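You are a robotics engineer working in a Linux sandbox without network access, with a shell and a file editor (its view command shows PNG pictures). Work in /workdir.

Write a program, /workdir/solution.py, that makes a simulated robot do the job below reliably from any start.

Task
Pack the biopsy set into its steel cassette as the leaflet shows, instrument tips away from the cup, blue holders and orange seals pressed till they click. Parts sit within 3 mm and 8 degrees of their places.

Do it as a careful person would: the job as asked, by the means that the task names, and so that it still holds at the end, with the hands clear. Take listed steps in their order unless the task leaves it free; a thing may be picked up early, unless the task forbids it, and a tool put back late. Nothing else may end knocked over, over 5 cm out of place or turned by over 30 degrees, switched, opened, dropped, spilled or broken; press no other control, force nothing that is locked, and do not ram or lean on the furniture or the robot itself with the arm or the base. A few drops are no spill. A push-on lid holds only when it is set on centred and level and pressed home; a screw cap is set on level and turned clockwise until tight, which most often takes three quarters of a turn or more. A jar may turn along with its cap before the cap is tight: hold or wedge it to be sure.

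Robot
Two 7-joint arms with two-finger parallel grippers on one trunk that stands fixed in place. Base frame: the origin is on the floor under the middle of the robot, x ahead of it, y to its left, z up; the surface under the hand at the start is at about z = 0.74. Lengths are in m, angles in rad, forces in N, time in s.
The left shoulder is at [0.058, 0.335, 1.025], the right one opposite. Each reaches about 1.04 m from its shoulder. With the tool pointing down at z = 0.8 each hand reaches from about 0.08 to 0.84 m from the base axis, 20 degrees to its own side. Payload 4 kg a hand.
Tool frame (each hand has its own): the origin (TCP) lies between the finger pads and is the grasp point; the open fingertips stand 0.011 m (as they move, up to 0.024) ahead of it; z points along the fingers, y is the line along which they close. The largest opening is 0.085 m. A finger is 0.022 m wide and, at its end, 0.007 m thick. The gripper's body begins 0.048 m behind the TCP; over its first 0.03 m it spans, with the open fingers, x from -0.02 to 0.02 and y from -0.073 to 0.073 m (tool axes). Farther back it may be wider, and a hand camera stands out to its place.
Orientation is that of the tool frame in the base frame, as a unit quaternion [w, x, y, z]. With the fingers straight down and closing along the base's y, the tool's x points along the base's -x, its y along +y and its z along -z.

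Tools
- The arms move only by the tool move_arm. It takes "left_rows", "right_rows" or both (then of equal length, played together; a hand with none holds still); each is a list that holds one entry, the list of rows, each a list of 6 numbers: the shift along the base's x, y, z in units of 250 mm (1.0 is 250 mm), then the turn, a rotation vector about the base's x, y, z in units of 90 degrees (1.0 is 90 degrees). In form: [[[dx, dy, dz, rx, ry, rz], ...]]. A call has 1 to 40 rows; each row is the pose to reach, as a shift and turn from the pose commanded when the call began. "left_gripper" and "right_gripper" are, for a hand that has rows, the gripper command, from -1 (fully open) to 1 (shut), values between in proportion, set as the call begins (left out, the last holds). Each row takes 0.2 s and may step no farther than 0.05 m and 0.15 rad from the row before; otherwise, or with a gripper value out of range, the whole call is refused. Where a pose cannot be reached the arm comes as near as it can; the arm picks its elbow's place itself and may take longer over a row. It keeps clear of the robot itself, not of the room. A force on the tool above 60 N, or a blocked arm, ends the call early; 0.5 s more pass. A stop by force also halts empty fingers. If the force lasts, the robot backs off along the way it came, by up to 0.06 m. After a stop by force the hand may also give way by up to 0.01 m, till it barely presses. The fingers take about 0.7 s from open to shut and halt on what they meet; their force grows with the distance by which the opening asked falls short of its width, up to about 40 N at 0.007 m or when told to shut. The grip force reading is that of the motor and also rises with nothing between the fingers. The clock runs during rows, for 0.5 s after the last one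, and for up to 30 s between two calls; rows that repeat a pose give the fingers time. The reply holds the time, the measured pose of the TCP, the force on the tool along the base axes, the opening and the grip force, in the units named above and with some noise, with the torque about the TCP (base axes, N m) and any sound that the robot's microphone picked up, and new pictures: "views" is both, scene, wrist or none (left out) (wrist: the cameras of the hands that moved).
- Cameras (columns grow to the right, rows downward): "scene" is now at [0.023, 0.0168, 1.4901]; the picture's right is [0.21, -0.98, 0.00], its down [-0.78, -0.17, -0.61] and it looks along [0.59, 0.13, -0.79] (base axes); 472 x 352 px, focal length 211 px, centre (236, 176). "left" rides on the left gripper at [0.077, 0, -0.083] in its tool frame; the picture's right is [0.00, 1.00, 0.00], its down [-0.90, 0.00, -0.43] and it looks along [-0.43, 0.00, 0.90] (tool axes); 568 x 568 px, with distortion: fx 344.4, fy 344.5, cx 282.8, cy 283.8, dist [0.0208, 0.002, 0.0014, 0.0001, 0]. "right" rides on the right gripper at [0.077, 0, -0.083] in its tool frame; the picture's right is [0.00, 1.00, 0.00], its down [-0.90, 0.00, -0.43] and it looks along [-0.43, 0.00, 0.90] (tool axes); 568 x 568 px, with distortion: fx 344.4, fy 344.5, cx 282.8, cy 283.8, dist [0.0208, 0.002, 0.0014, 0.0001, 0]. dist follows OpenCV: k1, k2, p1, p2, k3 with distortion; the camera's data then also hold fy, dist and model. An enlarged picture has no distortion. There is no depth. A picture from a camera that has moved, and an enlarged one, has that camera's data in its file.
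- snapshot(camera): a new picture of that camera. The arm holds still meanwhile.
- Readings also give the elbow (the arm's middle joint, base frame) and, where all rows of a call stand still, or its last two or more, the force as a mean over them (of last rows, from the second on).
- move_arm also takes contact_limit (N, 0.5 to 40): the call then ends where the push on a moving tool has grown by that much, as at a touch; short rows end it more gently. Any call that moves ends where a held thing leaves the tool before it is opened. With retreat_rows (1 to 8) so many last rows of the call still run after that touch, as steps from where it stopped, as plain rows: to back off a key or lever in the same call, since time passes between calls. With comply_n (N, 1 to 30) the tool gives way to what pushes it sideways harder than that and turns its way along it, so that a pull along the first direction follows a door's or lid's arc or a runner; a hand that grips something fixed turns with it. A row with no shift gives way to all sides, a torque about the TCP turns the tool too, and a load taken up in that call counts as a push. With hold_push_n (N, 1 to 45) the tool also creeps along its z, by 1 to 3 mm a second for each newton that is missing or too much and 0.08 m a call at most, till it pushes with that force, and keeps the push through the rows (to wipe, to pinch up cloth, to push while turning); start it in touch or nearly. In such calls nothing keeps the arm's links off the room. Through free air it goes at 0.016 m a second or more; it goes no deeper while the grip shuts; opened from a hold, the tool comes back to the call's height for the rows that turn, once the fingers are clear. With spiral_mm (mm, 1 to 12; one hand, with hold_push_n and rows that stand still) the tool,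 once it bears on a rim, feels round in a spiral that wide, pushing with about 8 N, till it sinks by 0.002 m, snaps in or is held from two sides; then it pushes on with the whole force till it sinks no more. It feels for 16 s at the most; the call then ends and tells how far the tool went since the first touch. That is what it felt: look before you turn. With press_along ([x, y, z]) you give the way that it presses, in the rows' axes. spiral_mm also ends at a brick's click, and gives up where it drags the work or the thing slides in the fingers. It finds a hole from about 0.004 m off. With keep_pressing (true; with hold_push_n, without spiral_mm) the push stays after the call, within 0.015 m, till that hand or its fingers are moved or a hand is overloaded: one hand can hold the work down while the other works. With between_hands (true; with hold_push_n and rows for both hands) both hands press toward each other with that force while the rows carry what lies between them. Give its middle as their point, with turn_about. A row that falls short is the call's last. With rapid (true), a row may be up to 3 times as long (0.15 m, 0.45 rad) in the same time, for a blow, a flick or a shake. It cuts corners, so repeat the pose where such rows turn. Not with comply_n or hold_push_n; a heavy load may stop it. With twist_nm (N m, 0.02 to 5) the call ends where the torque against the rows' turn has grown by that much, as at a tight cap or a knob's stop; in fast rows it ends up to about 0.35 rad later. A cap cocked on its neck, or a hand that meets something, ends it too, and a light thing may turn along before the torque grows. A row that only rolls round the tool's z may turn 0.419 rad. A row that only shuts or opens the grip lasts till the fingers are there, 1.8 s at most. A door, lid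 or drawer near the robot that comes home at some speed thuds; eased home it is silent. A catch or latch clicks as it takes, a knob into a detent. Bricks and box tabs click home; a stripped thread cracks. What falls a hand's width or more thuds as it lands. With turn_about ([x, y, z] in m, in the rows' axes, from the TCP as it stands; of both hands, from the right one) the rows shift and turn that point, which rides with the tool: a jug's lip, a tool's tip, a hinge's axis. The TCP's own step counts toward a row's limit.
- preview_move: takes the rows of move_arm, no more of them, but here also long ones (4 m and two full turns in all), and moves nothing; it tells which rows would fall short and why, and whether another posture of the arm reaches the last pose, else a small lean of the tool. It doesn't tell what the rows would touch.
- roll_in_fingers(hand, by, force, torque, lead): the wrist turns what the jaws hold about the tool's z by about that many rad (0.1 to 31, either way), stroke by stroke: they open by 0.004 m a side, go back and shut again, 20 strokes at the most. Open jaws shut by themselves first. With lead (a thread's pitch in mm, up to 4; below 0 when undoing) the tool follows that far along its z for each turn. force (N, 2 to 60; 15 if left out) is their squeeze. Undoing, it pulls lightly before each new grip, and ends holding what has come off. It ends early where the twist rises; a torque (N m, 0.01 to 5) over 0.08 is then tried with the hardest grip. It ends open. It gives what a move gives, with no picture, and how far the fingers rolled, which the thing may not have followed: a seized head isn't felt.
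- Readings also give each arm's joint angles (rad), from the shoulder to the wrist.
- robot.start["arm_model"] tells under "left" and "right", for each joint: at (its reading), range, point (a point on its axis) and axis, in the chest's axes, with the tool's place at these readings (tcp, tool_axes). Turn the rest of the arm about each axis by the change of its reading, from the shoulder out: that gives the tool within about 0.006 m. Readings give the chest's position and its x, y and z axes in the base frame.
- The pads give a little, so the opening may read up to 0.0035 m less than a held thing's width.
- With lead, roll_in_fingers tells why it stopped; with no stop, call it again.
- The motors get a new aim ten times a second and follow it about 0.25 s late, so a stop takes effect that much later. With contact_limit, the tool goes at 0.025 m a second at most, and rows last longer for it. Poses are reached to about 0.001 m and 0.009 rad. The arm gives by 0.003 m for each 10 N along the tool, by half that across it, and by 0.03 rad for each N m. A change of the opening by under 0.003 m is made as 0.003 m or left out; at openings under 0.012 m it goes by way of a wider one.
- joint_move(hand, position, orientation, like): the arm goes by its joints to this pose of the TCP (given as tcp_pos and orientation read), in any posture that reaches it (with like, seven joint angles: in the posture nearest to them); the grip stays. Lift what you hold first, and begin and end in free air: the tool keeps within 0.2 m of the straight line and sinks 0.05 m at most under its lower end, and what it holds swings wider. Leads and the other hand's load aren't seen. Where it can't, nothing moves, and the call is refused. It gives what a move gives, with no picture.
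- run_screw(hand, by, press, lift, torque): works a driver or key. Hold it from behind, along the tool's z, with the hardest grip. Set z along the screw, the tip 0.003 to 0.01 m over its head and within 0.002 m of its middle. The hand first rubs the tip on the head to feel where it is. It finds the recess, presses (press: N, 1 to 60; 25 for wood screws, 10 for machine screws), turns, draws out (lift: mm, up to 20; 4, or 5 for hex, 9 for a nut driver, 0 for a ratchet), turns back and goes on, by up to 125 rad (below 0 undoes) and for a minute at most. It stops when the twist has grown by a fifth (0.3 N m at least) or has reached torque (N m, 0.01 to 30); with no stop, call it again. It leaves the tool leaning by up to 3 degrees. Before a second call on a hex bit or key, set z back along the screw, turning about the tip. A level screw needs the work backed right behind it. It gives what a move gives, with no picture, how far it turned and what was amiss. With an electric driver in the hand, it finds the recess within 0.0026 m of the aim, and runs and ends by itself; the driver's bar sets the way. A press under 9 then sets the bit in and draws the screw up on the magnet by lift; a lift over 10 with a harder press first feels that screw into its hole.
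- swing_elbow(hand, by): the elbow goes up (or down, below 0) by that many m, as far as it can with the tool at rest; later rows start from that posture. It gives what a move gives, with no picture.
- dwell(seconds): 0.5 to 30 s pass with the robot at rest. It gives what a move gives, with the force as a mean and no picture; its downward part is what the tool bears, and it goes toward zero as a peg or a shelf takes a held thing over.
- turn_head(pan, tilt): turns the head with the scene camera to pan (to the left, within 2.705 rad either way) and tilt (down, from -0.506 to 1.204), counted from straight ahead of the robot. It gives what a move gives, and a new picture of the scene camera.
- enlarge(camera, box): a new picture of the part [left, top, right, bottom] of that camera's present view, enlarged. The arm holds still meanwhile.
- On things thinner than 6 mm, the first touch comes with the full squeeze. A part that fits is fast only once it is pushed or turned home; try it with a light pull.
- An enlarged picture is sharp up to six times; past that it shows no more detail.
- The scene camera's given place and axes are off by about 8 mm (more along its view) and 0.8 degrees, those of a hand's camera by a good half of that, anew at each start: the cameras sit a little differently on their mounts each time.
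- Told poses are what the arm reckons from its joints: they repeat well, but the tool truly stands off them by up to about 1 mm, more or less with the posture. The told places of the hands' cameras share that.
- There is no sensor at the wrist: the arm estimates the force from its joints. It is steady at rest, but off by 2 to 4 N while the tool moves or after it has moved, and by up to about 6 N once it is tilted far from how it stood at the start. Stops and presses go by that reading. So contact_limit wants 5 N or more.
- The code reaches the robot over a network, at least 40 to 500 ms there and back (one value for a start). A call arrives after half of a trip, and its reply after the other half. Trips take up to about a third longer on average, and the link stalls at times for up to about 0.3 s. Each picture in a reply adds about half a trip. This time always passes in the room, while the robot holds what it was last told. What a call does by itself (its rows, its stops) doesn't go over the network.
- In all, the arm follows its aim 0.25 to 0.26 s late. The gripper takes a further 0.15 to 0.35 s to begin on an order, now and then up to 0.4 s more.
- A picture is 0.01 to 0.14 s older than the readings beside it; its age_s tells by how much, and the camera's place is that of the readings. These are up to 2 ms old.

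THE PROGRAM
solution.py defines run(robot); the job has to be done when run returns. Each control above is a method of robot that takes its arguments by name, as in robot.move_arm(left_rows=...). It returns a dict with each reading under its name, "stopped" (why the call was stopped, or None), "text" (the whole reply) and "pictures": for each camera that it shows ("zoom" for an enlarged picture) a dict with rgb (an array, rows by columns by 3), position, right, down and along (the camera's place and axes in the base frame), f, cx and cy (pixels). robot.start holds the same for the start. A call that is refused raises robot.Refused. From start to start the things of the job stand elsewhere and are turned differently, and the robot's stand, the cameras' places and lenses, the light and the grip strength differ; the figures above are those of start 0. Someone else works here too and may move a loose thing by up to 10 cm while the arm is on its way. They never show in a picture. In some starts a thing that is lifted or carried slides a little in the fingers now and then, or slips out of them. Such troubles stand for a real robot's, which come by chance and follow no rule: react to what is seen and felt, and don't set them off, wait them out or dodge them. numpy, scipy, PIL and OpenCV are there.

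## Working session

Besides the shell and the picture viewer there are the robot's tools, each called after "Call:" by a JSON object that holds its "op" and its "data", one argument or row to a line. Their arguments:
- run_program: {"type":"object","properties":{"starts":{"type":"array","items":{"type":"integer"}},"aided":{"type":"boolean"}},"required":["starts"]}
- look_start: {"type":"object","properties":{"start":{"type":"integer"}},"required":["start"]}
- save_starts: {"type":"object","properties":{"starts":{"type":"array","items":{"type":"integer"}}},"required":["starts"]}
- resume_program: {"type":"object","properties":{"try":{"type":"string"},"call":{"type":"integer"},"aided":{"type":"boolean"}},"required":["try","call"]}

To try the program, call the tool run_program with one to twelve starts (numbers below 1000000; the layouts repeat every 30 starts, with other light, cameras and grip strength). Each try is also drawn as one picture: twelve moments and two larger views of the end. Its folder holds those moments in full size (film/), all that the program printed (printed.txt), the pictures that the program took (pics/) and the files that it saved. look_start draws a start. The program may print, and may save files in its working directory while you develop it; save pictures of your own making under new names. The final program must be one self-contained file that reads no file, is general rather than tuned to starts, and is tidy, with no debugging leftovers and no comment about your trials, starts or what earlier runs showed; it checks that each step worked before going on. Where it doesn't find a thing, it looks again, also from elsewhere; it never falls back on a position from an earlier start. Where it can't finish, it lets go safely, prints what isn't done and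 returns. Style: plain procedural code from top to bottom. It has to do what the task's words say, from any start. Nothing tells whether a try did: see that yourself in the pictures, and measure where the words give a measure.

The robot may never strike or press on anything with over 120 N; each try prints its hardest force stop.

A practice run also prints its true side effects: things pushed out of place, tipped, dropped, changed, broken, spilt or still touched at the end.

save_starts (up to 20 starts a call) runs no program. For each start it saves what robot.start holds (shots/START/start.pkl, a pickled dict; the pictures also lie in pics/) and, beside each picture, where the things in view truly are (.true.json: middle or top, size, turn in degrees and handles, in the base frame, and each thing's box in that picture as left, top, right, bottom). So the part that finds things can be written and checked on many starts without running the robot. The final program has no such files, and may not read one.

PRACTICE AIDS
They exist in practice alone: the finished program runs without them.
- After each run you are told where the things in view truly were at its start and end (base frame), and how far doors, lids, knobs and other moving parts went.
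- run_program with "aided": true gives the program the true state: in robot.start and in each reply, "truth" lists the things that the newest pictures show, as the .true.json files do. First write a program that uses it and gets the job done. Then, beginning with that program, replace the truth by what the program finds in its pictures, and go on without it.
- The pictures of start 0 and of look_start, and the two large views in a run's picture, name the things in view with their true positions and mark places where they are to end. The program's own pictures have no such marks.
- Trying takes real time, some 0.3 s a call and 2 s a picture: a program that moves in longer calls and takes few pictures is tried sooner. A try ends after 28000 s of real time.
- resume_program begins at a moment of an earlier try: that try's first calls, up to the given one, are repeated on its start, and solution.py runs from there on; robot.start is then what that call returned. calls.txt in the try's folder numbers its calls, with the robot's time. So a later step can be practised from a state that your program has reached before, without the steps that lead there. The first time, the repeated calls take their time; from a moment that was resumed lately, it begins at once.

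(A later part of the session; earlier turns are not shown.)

View /workdir/m1.png

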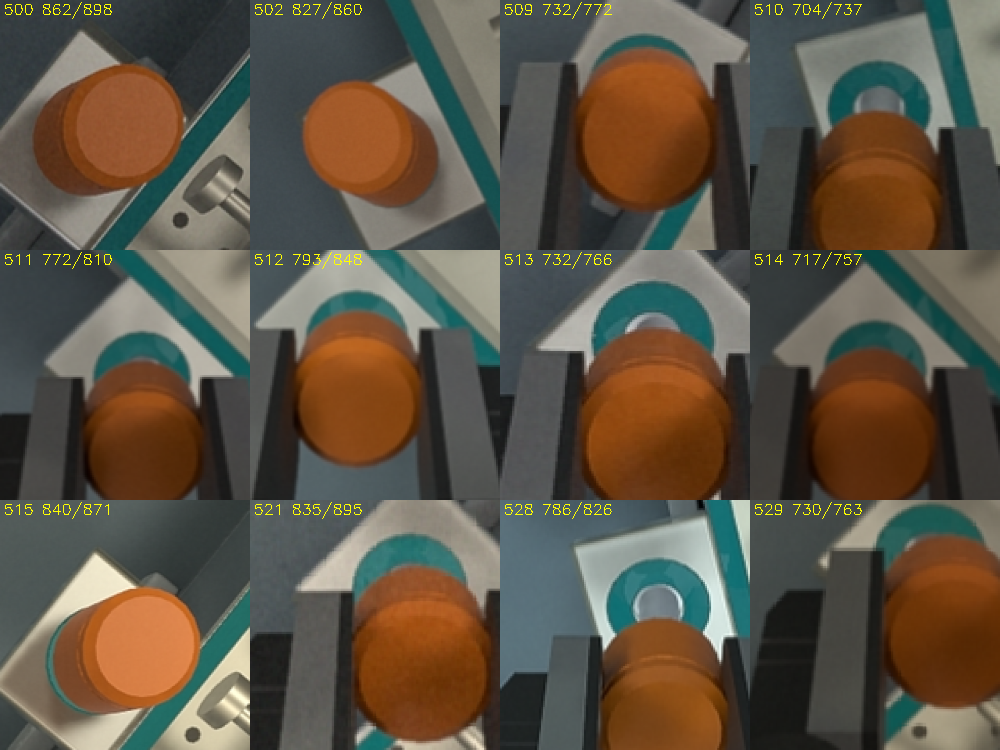

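View /workdir/m2.png

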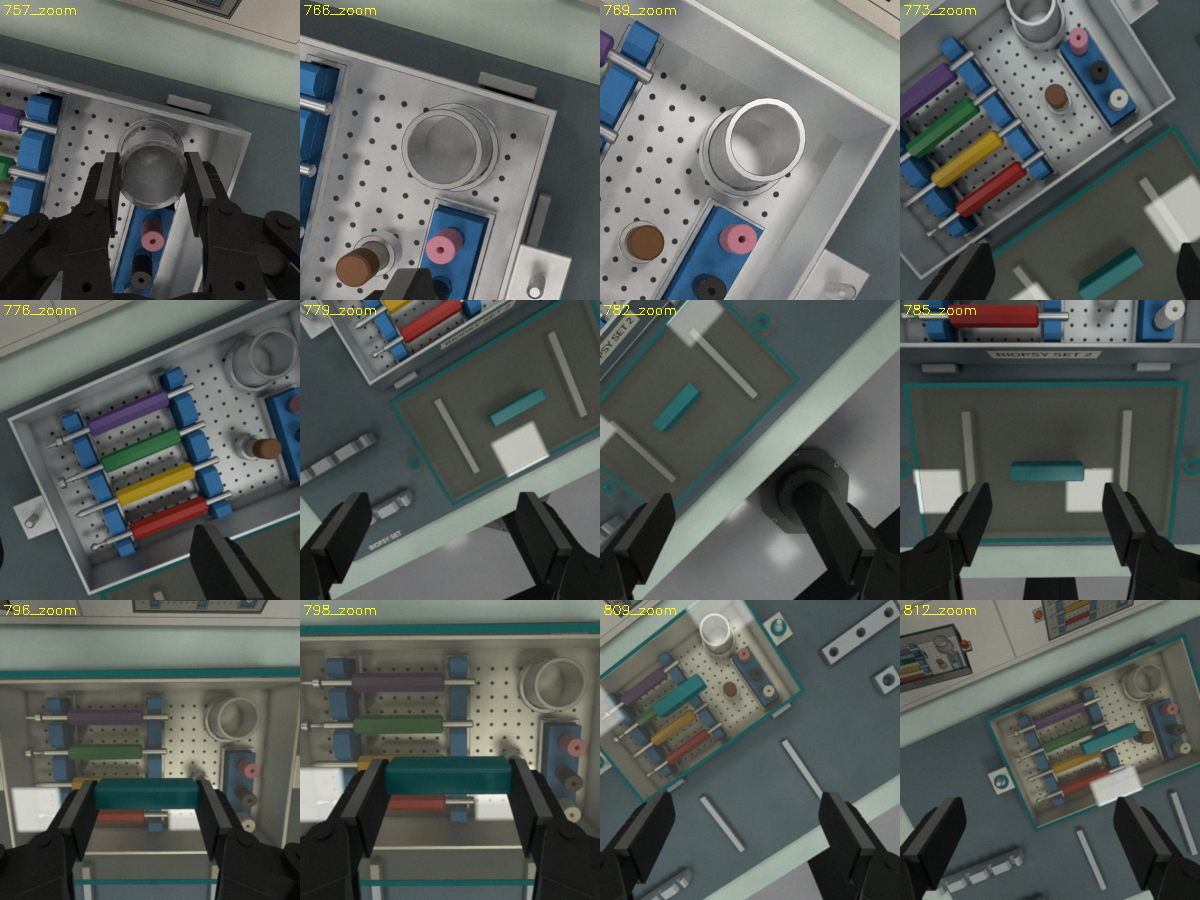

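```bash
cd /workdir && cat > endf.py <<'EOF'
import cv2,glob,numpy as np,sys
ims=[]
for d in sorted(glob.glob(f'/workdir/runs/{sys.argv[1]}_start*')):
    f=sorted(glob.glob(d+'/film/*.png'))[-1]; a=cv2.imread(f)
    big=cv2.imread(d+'/film.png')[600:,:640]
    m=(big[...,0]>220)&(big[...,2]>220)&(big[...,1]<60); ys,xs=np.nonzero(m)
    cx,cy=(xs.min()+xs.max())//2,(ys.min()+ys.max())//2
    c=a[cy-32:cy+48,cx-60:cx+60]; c=cv2.resize(c,(420,280),interpolation=cv2.INTER_CUBIC)
    cv2.putText(c,d[-3:],(3,14),0,0.5,(0,255,255),1); ims.append(c)
while len(ims)%3: ims.append(0*ims[0])
cv2.imwrite('m.png',np.vstack([np.hstack(ims[i:i+3]) for i in range(0,len(ims),3)]))
EOF
python3 endf.py 055
```

```text
(no output)
```

View /workdir/m.png

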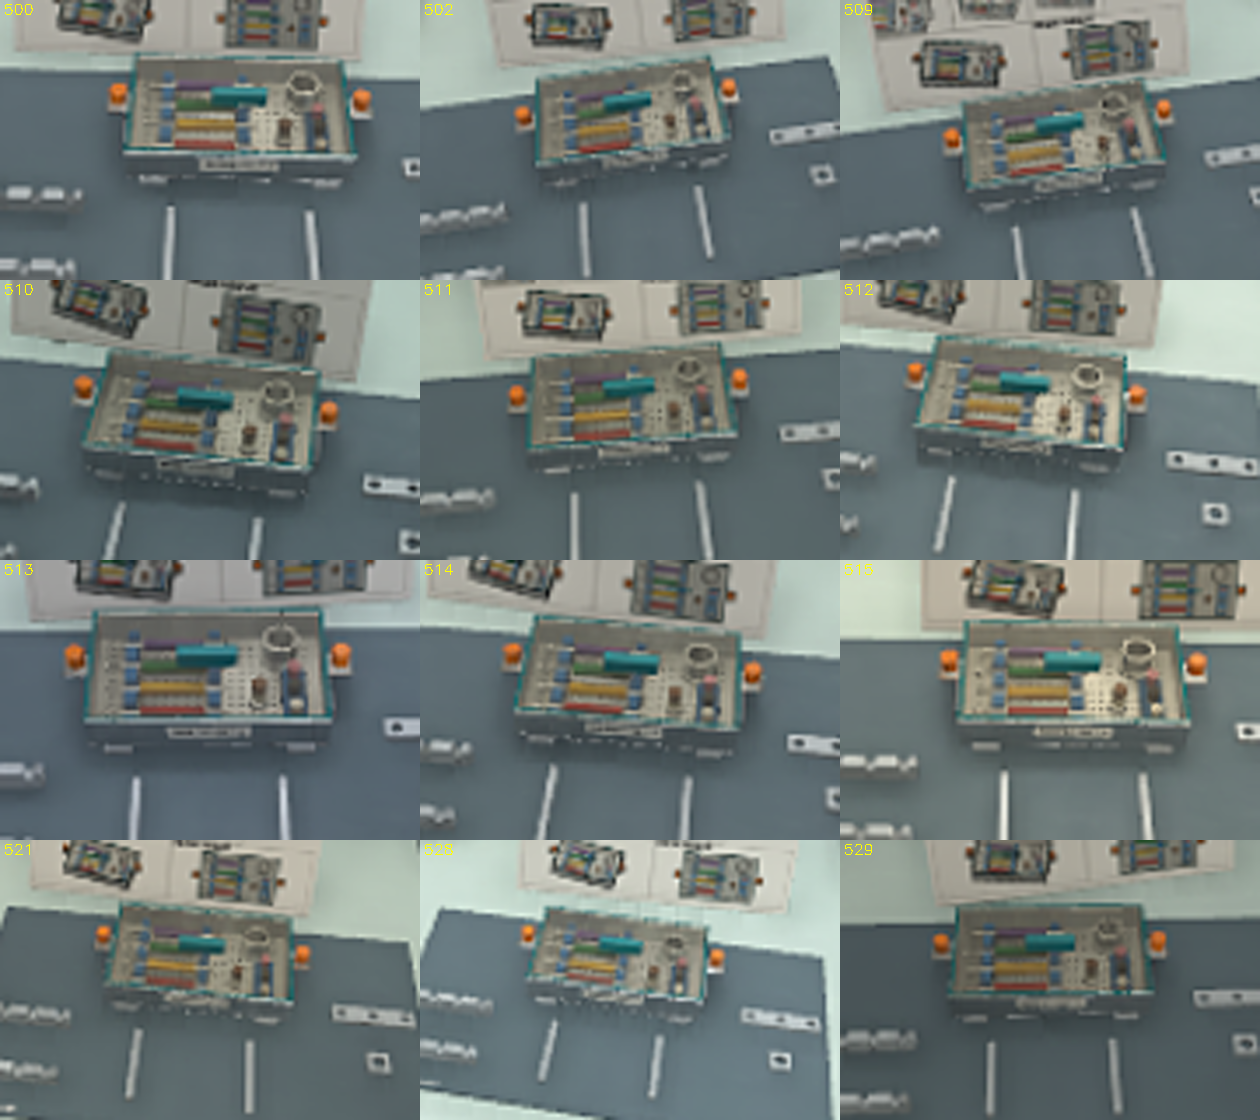

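Call:
{"op": "run_program", "data": {
  "starts": [516,517,518,519,520,522,523,524,525]
}}

```text
start 516: the program ran to its end; ended at 1462 s after 721 calls; force stops 0; side effects: none; picture: runs/056_start516/film.png
truly, at the start (base frame, m): ball probe middle [0.468, 0.104, 0.765], turned 180.0 degrees; blunt obturator middle [0.468, 0.172, 0.765], turned 180.0 degrees; tissue tamper middle [0.468, 0.07, 0.765], turned 180.0 degrees; depth gauge middle [0.467, 0.139, 0.765], turned -180.0 degrees; white guide bush middle [0.56, -0.325, 0.762], turned -90.0 degrees; black guide bush middle [0.56, -0.365, 0.762], turned -90.0 degrees; pink guide bush middle [0.668, -0.459, 0.754], turned -77.0 degrees; small steel cup middle [0.443, -0.499, 0.754], turned -86.0 degrees; steam indicator vial middle [0.716, -0.221, 0.756], turned -80.0 degrees; cassette lid middle [0.452, -0.1, 0.766], turned -90.0 degrees; notched silicone bar middle [0.659, 0.107, 0.754], turned -51.0 degrees; notched silicone bar middle [0.426, 0.284, 0.746], turned 26.0 degrees; silicone guide block middle [0.645, -0.355, 0.755], turned -90.0 degrees; tamper seal middle [0.342, -0.371, 0.749], turned -94.0 degrees; tamper seal middle [0.588, -0.469, 0.748], turned -125.0 degrees; biopsy set board middle [0.535, -0.1, 0.755], turned -90.0 degrees
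truly, at the end (base frame, m): ball probe middle [0.571, -0.056, 0.769], turned -90.0 degrees; blunt obturator middle [0.6, -0.056, 0.769], turned -90.0 degrees; tissue tamper middle [0.631, -0.056, 0.769], turned -90.0 degrees; depth gauge middle [0.661, -0.056, 0.769], turned -90.0 degrees; white guide bush middle [0.567, -0.185, 0.771], turned -67.0 degrees; black guide bush middle [0.592, -0.185, 0.771], turned -98.0 degrees; pink guide bush middle [0.617, -0.185, 0.771], turned -52.0 degrees; small steel cup middle [0.658, -0.173, 0.766], turned 18.0 degrees; steam indicator vial middle [0.596, -0.149, 0.768], turned -92.0 degrees; cassette lid middle [0.616, -0.099, 0.798], turned -90.0 degrees; notched silicone bar middle [0.616, -0.105, 0.764], turned 90.0 degrees; notched silicone bar middle [0.616, -0.021, 0.764], turned 90.0 degrees; silicone guide block middle [0.592, -0.185, 0.76], turned -90.0 degrees; tamper seal middle [0.616, -0.229, 0.8], turned -97.0 degrees
The set is packed and sealed.

start 517: the program ran to its end; ended at 1308 s after 714 calls; force stops 0; side effects: none; picture: runs/056_start517/film.png
truly, at the start (base frame, m): ball probe middle [0.568, 0.304, 0.765], turned 180.0 degrees; blunt obturator middle [0.568, 0.372, 0.765], turned 180.0 degrees; tissue tamper middle [0.568, 0.27, 0.765], turned 180.0 degrees; depth gauge middle [0.567, 0.339, 0.765], turned -180.0 degrees; white guide bush middle [0.66, -0.125, 0.762], turned -90.0 degrees; black guide bush middle [0.66, -0.165, 0.762], turned -90.0 degrees; pink guide bush middle [0.897, -0.194, 0.754], turned -115.0 degrees; small steel cup middle [0.789, -0.245, 0.754], turned 119.0 degrees; cassette lid middle [0.552, 0.1, 0.766], turned -90.0 degrees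; notched silicone bar middle [0.72, 0.418, 0.751], turned 90.0 degrees; notched silicone bar middle [0.725, 0.3, 0.759], turned -90.0 degrees; silicone guide block middle [0.745, -0.155, 0.755], turned -90.0 degrees; tamper seal middle [0.523, -0.177, 0.756], turned -159.0 degrees; tamper seal middle [0.71, -0.12, 0.756], turned 83.0 degrees; biopsy set board middle [0.635, 0.1, 0.755], turned -90.0 degrees; instrument cassette middle [0.715, 0.1, 0.775], turned -90.0 degrees
truly, at the end (base frame, m): ball probe middle [0.67, 0.144, 0.769], turned -90.0 degrees; blunt obturator middle [0.7, 0.144, 0.769], turned -90.0 degrees; tissue tamper middle [0.73, 0.144, 0.769], turned -90.0 degrees; depth gauge middle [0.76, 0.144, 0.769], turned -90.0 degrees; white guide bush middle [0.666, 0.014, 0.771], turned -112.0 degrees; pink guide bush middle [0.716, 0.014, 0.771], turned -113.0 degrees; small steel cup middle [0.757, 0.026, 0.766], turned 135.0 degrees; steam indicator vial middle [0.695, 0.05, 0.768], turned 21.0 degrees; cassette lid middle [0.715, 0.1, 0.798], turned -90.0 degrees; notched silicone bar middle [0.715, 0.094, 0.764], turned -90.0 degrees; notched silicone bar middle [0.715, 0.178, 0.764], turned -90.0 degrees; silicone guide block middle [0.691, 0.014, 0.76], turned -90.0 degrees; tamper seal middle [0.715, -0.03, 0.8], turned -141.0 degrees
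Mishap with the cup: it slipped out of the fingers
The set is packed and sealed.

start 518: the program ran to its end; ended at 1180 s after 715 calls; force stops 0; side effects: none; picture: runs/056_start518/film.png
truly, at the start (base frame, m): ball probe middle [0.568, 0.204, 0.765], turned 180.0 degrees; blunt obturator middle [0.568, 0.272, 0.765], turned 180.0 degrees; tissue tamper middle [0.568, 0.17, 0.765], turned 180.0 degrees; depth gauge middle [0.567, 0.239, 0.765], turned -180.0 degrees; white guide bush middle [0.66, -0.225, 0.762], turned -90.0 degrees; black guide bush middle [0.677, -0.286, 0.762], turned 125.0 degrees; pink guide bush middle [0.499, -0.32, 0.754], turned -31.0 degrees; small steel cup middle [0.709, -0.388, 0.754], turned 168.0 degrees; steam indicator vial middle [0.833, -0.303, 0.756], turned -50.0 degrees; cassette lid middle [0.552, 0.0, 0.766], turned -90.0 degrees; notched silicone bar middle [0.751, 0.213, 0.754], turned -107.0 degrees; notched silicone bar middle [0.711, 0.37, 0.746], turned 25.0 degrees; silicone guide block middle [0.739, -0.231, 0.755], turned -94.0 degrees; tamper seal middle [0.447, -0.132, 0.748], turned 15.0 degrees; tamper seal middle [0.499, -0.277, 0.756], turned -155.0 degrees; biopsy set board middle [0.635, 0.0, 0.755], turned -90.0 degrees
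truly, at the end (base frame, m): ball probe middle [0.669, 0.043, 0.769], turned -90.0 degrees; blunt obturator middle [0.699, 0.043, 0.769], turned -90.0 degrees; tissue tamper middle [0.73, 0.043, 0.769], turned -90.0 degrees; depth gauge middle [0.759, 0.044, 0.769], turned -90.0 degrees; white guide bush middle [0.666, -0.086, 0.771], turned -114.0 degrees; pink guide bush middle [0.716, -0.086, 0.771], turned 37.0 degrees; small steel cup middle [0.757, -0.074, 0.766], turned -177.0 degrees; steam indicator vial middle [0.695, -0.05, 0.768], turned -33.0 degrees; cassette lid middle [0.715, -0.001, 0.798], turned -90.0 degrees; notched silicone bar middle [0.715, -0.006, 0.764], turned 90.0 degrees; notched silicone bar middle [0.715, 0.078, 0.764], turned 90.0 degrees; silicone guide block middle [0.69, -0.086, 0.76], turned -90.0 degrees; tamper seal middle [0.714, -0.13, 0.8], turned -15.0 degrees
Mishap with the red probe: it slipped out of the fingers
The set is packed and sealed.

start 519: the program ran to its end; ended at 1245 s after 742 calls; force stops 0; side effects: none; picture: runs/056_start519/film.png
truly, at the start (base frame, m): ball probe middle [0.568, 0.154, 0.765], turned 180.0 degrees; blunt obturator middle [0.568, 0.222, 0.765], turned 180.0 degrees; tissue tamper middle [0.568, 0.12, 0.765], turned 180.0 degrees; depth gauge middle [0.567, 0.189, 0.765], turned -180.0 degrees; white guide bush middle [0.66, -0.275, 0.762], turned -90.0 degrees; black guide bush middle [0.71, -0.358, 0.746], turned 179.0 degrees; pink guide bush middle [0.721, -0.253, 0.762], turned -134.0 degrees; small steel cup middle [0.635, -0.377, 0.754], turned 14.0 degrees; steam indicator vial middle [0.59, -0.318, 0.764], turned 150.0 degrees; cassette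 lid middle [0.552, -0.05, 0.766], turned -90.0 degrees; notched silicone bar middle [0.716, 0.231, 0.754], turned 99.0 degrees; notched silicone bar middle [0.517, 0.333, 0.746], turned 37.0 degrees; silicone guide block middle [0.745, -0.305, 0.755], turned -90.0 degrees; tamper seal middle [0.769, -0.4, 0.748], turned 2.0 degrees; tamper seal middle [0.927, -0.269, 0.748], turned -123.0 degrees; biopsy set board middle [0.635, -0.05, 0.755], turned -90.0 degrees
truly, at the end (base frame, m): ball probe middle [0.67, -0.007, 0.769], turned -91.0 degrees; blunt obturator middle [0.7, -0.005, 0.769], turned -90.0 degrees; tissue tamper middle [0.73, -0.005, 0.769], turned -90.0 degrees; depth gauge middle [0.76, -0.006, 0.769], turned -90.0 degrees; white guide bush middle [0.666, -0.135, 0.771], turned -90.0 degrees; black guide bush middle [0.69, -0.135, 0.771], turned 36.0 degrees; pink guide bush middle [0.715, -0.135, 0.771], turned -120.0 degrees; small steel cup middle [0.757, -0.124, 0.766], turned -1.0 degrees; steam indicator vial middle [0.695, -0.099, 0.768], turned 120.0 degrees; cassette lid middle [0.715, -0.049, 0.798], turned -91.0 degrees; notched silicone bar middle [0.715, 0.028, 0.764], turned -90.0 degrees; notched silicone bar middle [0.715, -0.056, 0.764], turned 90.0 degrees; silicone guide block middle [0.69, -0.136, 0.76], turned -90.0 degrees; tamper seal middle [0.714, -0.18, 0.8], turned 46.0 degrees
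The set is packed and sealed.

start 520: the program ran to its end; ended at 1636 s after 795 calls; force stops 0; side effects: none; picture: runs/056_start520/film.png
truly, at the start (base frame, m): ball probe middle [0.568, 0.154, 0.765], turned 180.0 degrees; blunt obturator middle [0.568, 0.222, 0.765], turned 180.0 degrees; tissue tamper middle [0.568, 0.12, 0.765], turned 180.0 degrees; depth gauge middle [0.567, 0.189, 0.765], turned -180.0 degrees; white guide bush middle [0.67, -0.357, 0.746], turned 172.0 degrees; black guide bush middle [0.739, -0.349, 0.754], turned 119.0 degrees; pink guide bush middle [0.449, -0.098, 0.754], turned -158.0 degrees; small steel cup middle [0.554, -0.385, 0.754], turned -64.0 degrees; steam indicator vial middle [0.5, -0.375, 0.756], turned -141.0 degrees; cassette lid middle [0.552, -0.05, 0.766], turned -90.0 degrees; notched silicone bar middle [0.794, 0.212, 0.754], turned -54.0 degrees; notched silicone bar middle [0.632, 0.283, 0.746], turned 104.0 degrees; silicone guide block middle [0.722, -0.273, 0.755], turned -36.0 degrees; tamper seal middle [0.785, -0.23, 0.756], turned 170.0 degrees; tamper seal middle [0.432, -0.209, 0.748], turned 27.0 degrees; biopsy set board middle [0.635, -0.05, 0.755], turned -90.0 degrees
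truly, at the end (base frame, m): ball probe middle [0.669, -0.007, 0.769], turned -90.0 degrees; blunt obturator middle [0.7, -0.007, 0.769], turned -91.0 degrees; tissue tamper middle [0.73, -0.007, 0.769], turned -90.0 degrees; depth gauge middle [0.76, -0.007, 0.769], turned -90.0 degrees; white guide bush middle [0.666, -0.136, 0.771], turned -158.0 degrees; black guide bush middle [0.69, -0.136, 0.771], turned 127.0 degrees; pink guide bush middle [0.716, -0.136, 0.771], turned 127.0 degrees; small steel cup middle [0.757, -0.125, 0.766], turned -113.0 degrees; steam indicator vial middle [0.695, -0.101, 0.768], turned 176.0 degrees; cassette lid middle [0.714, -0.051, 0.798], turned -90.0 degrees; notched silicone bar middle [0.715, 0.028, 0.764], turned 90.0 degrees; notched silicone bar middle [0.715, -0.056, 0.764], turned 90.0 degrees; silicone guide block middle [0.69, -0.136, 0.76], turned -90.0 degrees; tamper seal middle [0.714, -0.18, 0.8], turned 133.0 degrees
Mishap with the white bush: it slipped out of the fingers
Mishap with the white bush: the fingers missed it
Mishap with the cup: it slipped out of the fingers
The set is packed and sealed.

start 522: the program ran to its end; ended at 1331 s after 822 calls; force stops 0; side effects: none; picture: runs/056_start522/film.png
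truly, at the start (base frame, m): ball probe middle [0.517, 0.104, 0.765], turned 180.0 degrees; blunt obturator middle [0.517, 0.172, 0.765], turned -180.0 degrees; tissue tamper middle [0.517, 0.07, 0.765], turned -180.0 degrees; depth gauge middle [0.517, 0.139, 0.765], turned 180.0 degrees; white guide bush middle [0.638, -0.324, 0.762], turned 105.0 degrees; black guide bush middle [0.619, -0.383, 0.762], turned 6.0 degrees; pink guide bush middle [0.398, -0.115, 0.754], turned 41.0 degrees; small steel cup middle [0.696, -0.406, 0.758], turned 116.0 degrees; steam indicator vial middle [0.48, -0.385, 0.764], turned -125.0 degrees; cassette lid middle [0.502, -0.1, 0.766], turned -90.0 degrees; notched silicone bar middle [0.449, 0.254, 0.746], turned 62.0 degrees; notched silicone bar middle [0.704, 0.208, 0.752], turned 90.0 degrees; silicone guide block middle [0.695, -0.355, 0.755], turned -90.0 degrees; tamper seal middle [0.805, -0.392, 0.748], turned -107.0 degrees; tamper seal middle [0.5, -0.43, 0.748], turned -158.0 degrees; biopsy set board middle [0.585, -0.1, 0.755], turned -90.0 degrees
truly, at the end (base frame, m): ball probe middle [0.62, -0.057, 0.769], turned -90.0 degrees; blunt obturator middle [0.65, -0.058, 0.769], turned -90.0 degrees; tissue tamper middle [0.68, -0.058, 0.769], turned -90.0 degrees; depth gauge middle [0.709, -0.057, 0.769], turned -90.0 degrees; white guide bush middle [0.616, -0.186, 0.771], turned 110.0 degrees; black guide bush middle [0.641, -0.186, 0.771], turned 23.0 degrees; pink guide bush middle [0.666, -0.186, 0.771], turned -55.0 degrees; small steel cup middle [0.706, -0.175, 0.766], turned 157.0 degrees; steam indicator vial middle [0.645, -0.15, 0.768], turned 176.0 degrees; cassette lid middle [0.664,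 -0.101, 0.798], turned -90.0 degrees; notched silicone bar middle [0.665, -0.106, 0.764], turned 90.0 degrees; notched silicone bar middle [0.665, -0.022, 0.764], turned 90.0 degrees; silicone guide block middle [0.64, -0.186, 0.76], turned -90.0 degrees; tamper seal middle [0.664, -0.23, 0.8], turned -79.0 degrees
Mishap with the bar: it has slid in the fingers
Mishap with the bar: something is in the way
Mishap with the bar: it has slid in the fingers
Mishap with the bar: it has slid in the fingers
Mishap with the green tamper: it has slid in the fingers
Mishap with the seal: it is no longer there
The set is packed and sealed.

start 523: the program ran to its end; ended at 1251 s after 728 calls; force stops 0; side effects: none; picture: runs/056_start523/film.png
truly, at the start (base frame, m): ball probe middle [0.568, 0.154, 0.765], turned 180.0 degrees; blunt obturator middle [0.568, 0.222, 0.765], turned 180.0 degrees; tissue tamper middle [0.568, 0.12, 0.765], turned 180.0 degrees; depth gauge middle [0.567, 0.189, 0.765], turned -180.0 degrees; white guide bush middle [0.66, -0.275, 0.762], turned -90.0 degrees; black guide bush middle [0.66, -0.315, 0.762], turned -90.0 degrees; pink guide bush middle [0.503, -0.384, 0.754], turned -177.0 degrees; small steel cup middle [0.467, -0.337, 0.762], turned -90.0 degrees; steam indicator vial middle [0.542, -0.384, 0.756], turned -107.0 degrees; cassette lid middle [0.552, -0.05, 0.766], turned -90.0 degrees; notched silicone bar middle [0.714, 0.288, 0.746], turned 88.0 degrees; notched silicone bar middle [0.737, 0.163, 0.754], turned -95.0 degrees; silicone guide block middle [0.724, -0.329, 0.755], turned -128.0 degrees; tamper seal middle [0.432, 0.003, 0.748], turned 140.0 degrees; tamper seal middle [0.622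, -0.33, 0.756], turned -115.0 degrees; biopsy set board middle [0.635, -0.05, 0.755], turned -90.0 degrees
truly, at the end (base frame, m): ball probe middle [0.669, -0.006, 0.769], turned -90.0 degrees; blunt obturator middle [0.699, -0.006, 0.769], turned -90.0 degrees; tissue tamper middle [0.729, -0.007, 0.769], turned -90.0 degrees; depth gauge middle [0.759, -0.006, 0.769], turned -90.0 degrees; white guide bush middle [0.666, -0.135, 0.771], turned -92.0 degrees; black guide bush middle [0.691, -0.136, 0.771], turned -75.0 degrees; pink guide bush middle [0.715, -0.136, 0.771], turned 128.0 degrees; small steel cup middle [0.756, -0.124, 0.766], turned -150.0 degrees; steam indicator vial middle [0.695, -0.1, 0.768], turned -153.0 degrees; cassette lid middle [0.715, -0.049, 0.798], turned -90.0 degrees; notched silicone bar middle [0.715, 0.028, 0.764], turned -90.0 degrees; notched silicone bar middle [0.714, -0.056, 0.764], turned 90.0 degrees; silicone guide block middle [0.69, -0.136, 0.76], turned -90.0 degrees; tamper seal middle [0.715, 0.08, 0.8], turned 79.0 degrees; tamper seal middle [0.714, -0.18, 0.8], turned -100.0 degrees
Mishap with the bar: it is no longer there
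The set is packed and sealed.

start 524: the program ran to its end; ended at 1534 s after 729 calls; force stops 0; side effects: none; picture: runs/056_start524/film.png
truly, at the start (base frame, m): ball probe middle [0.468, 0.254, 0.765], turned 180.0 degrees; blunt obturator middle [0.468, 0.322, 0.765], turned 180.0 degrees; tissue tamper middle [0.468, 0.22, 0.765], turned 180.0 degrees; depth gauge middle [0.467, 0.289, 0.765], turned -180.0 degrees; white guide bush middle [0.579, -0.184, 0.762], turned -122.0 degrees; black guide bush middle [0.56, -0.215, 0.762], turned -90.0 degrees; pink guide bush middle [0.625, -0.299, 0.754], turned -141.0 degrees; small steel cup middle [0.678, -0.301, 0.754], turned -44.0 degrees; steam indicator vial middle [0.561, -0.333, 0.756], turned 92.0 degrees; cassette lid middle [0.452, 0.05, 0.766], turned -90.0 degrees; notched silicone bar middle [0.607, 0.386, 0.75], turned 69.0 degrees; notched silicone bar middle [0.625, 0.25, 0.759], turned -90.0 degrees; silicone guide block middle [0.645, -0.205, 0.755], turned -90.0 degrees; tamper seal middle [0.333, -0.046, 0.748], turned 42.0 degrees; tamper seal middle [0.505, -0.21, 0.756], turned 160.0 degrees; biopsy set board middle [0.535, 0.05, 0.755], turned -90.0 degrees
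truly, at the end (base frame, m): ball probe middle [0.468, 0.255, 0.765], turned 180.0 degrees; blunt obturator middle [0.561, 0.21, 0.754], turned -146.0 degrees; tissue tamper middle [0.631, 0.092, 0.769], turned -90.0 degrees; depth gauge middle [0.661, 0.093, 0.769], turned -90.0 degrees; white guide bush middle [0.579, -0.183, 0.762], turned -122.0 degrees; black guide bush middle [0.56, -0.214, 0.762], turned -90.0 degrees; small steel cup middle [0.678, -0.301, 0.754], turned -44.0 degrees; steam indicator vial middle [0.561, -0.333, 0.756], turned 92.0 degrees; cassette lid middle [0.582, 0.45, 0.75], turned 0.0 degrees; notched silicone bar middle [0.616, 0.128, 0.764], turned 90.0 degrees; notched silicone bar middle [0.616, 0.044, 0.764], turned -90.0 degrees; silicone guide block middle [0.592, -0.036, 0.76], turned -90.0 degrees; tamper seal middle [0.333, -0.046, 0.748], turned 42.0 degrees; tamper seal middle [0.505, -0.209, 0.756], turned 160.0 degrees
Mishap with the bar: it has slid in the fingers
Mishap with the bar: it has slid in the fingers
Mishap with the bar: it is no longer there
Mishap with the bar: it slipped out of the fingers
Mishap with the purple gauge: the fingers missed it
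Mishap with the purple gauge: the fingers missed it
Mishap with the green tamper: the fingers missed it
Mishap with the green tamper: it is nowhere to be seen
Mishap with the yellow obturator: the fingers missed it
Mishap with the yellow obturator: the fingers missed it
Mishap with the yellow obturator: the fingers missed it
Mishap with the yellow obturator: the fingers missed it
Mishap with the yellow obturator: it slipped out of the fingers
Mishap with the yellow obturator: it slipped out of the fingers
Mishap with the yellow obturator: the fingers missed it
Mishap with the yellow obturator: the fingers missed it
Mishap with the yellow obturator: it slipped out of the fingers
Mishap with the yellow obturator: the fingers missed it
Mishap with the yellow obturator: the fingers missed it
Stopped, yellow obturator: the fingers missed it
Not done: yellow obturator, red probe, white bush, black bush, pink bush, vial, cup, lid, seal, seal

start 525: the program ran to its end; ended at 1508 s after 830 calls; force stops 0; side effects: none; picture: runs/056_start525/film.png
truly, at the start (base frame, m): ball probe middle [0.518, 0.204, 0.765], turned 180.0 degrees; blunt obturator middle [0.518, 0.272, 0.765], turned 180.0 degrees; tissue tamper middle [0.518, 0.17, 0.765], turned 180.0 degrees; depth gauge middle [0.517, 0.239, 0.765], turned -180.0 degrees; white guide bush middle [0.713, -0.339, 0.754], turned -69.0 degrees; black guide bush middle [0.674, -0.244, 0.762], turned -149.0 degrees; pink guide bush middle [0.781, -0.212, 0.746], turned -93.0 degrees; small steel cup middle [0.583, -0.383, 0.754], turned -42.0 degrees; steam indicator vial middle [0.485, -0.331, 0.756], turned 98.0 degrees; cassette lid middle [0.502, 0.0, 0.766], turned -90.0 degrees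; notched silicone bar middle [0.707, 0.291, 0.754], turned 79.0 degrees; notched silicone bar middle [0.639, 0.408, 0.746], turned -119.0 degrees; silicone guide block middle [0.723, -0.274, 0.755], turned -17.0 degrees; tamper seal middle [0.427, -0.337, 0.748], turned -145.0 degrees; tamper seal middle [0.631, -0.167, 0.756], turned 58.0 degrees; biopsy set board middle [0.585, 0.0, 0.755], turned -90.0 degrees
truly, at the end (base frame, m): ball probe middle [0.62, 0.044, 0.769], turned -90.0 degrees; blunt obturator middle [0.65, 0.043, 0.769], turned -90.0 degrees; tissue tamper middle [0.68, 0.043, 0.769], turned -90.0 degrees; depth gauge middle [0.71, 0.043, 0.769], turned -90.0 degrees; white guide bush middle [0.616, -0.086, 0.771], turned -68.0 degrees; pink guide bush middle [0.666, -0.086, 0.771], turned 36.0 degrees; small steel cup middle [0.707, -0.075, 0.766], turned -72.0 degrees; steam indicator vial middle [0.645, -0.05, 0.768], turned 32.0 degrees; cassette lid middle [0.666, -0.001, 0.798], turned -90.0 degrees; notched silicone bar middle [0.665, -0.006, 0.764], turned -90.0 degrees; notched silicone bar middle [0.665, 0.078, 0.764], turned 90.0 degrees; silicone guide block middle [0.641, -0.086, 0.76], turned -90.0 degrees; tamper seal middle [0.664, -0.13, 0.8], turned -109.0 degrees
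Mishap with the bar: it has slid in the fingers
Mishap with the bar: it slipped out of the fingers
Mishap with the bar: it is no longer there
Mishap with the bar: it slipped out of the fingers
The set is packed and sealed.
```

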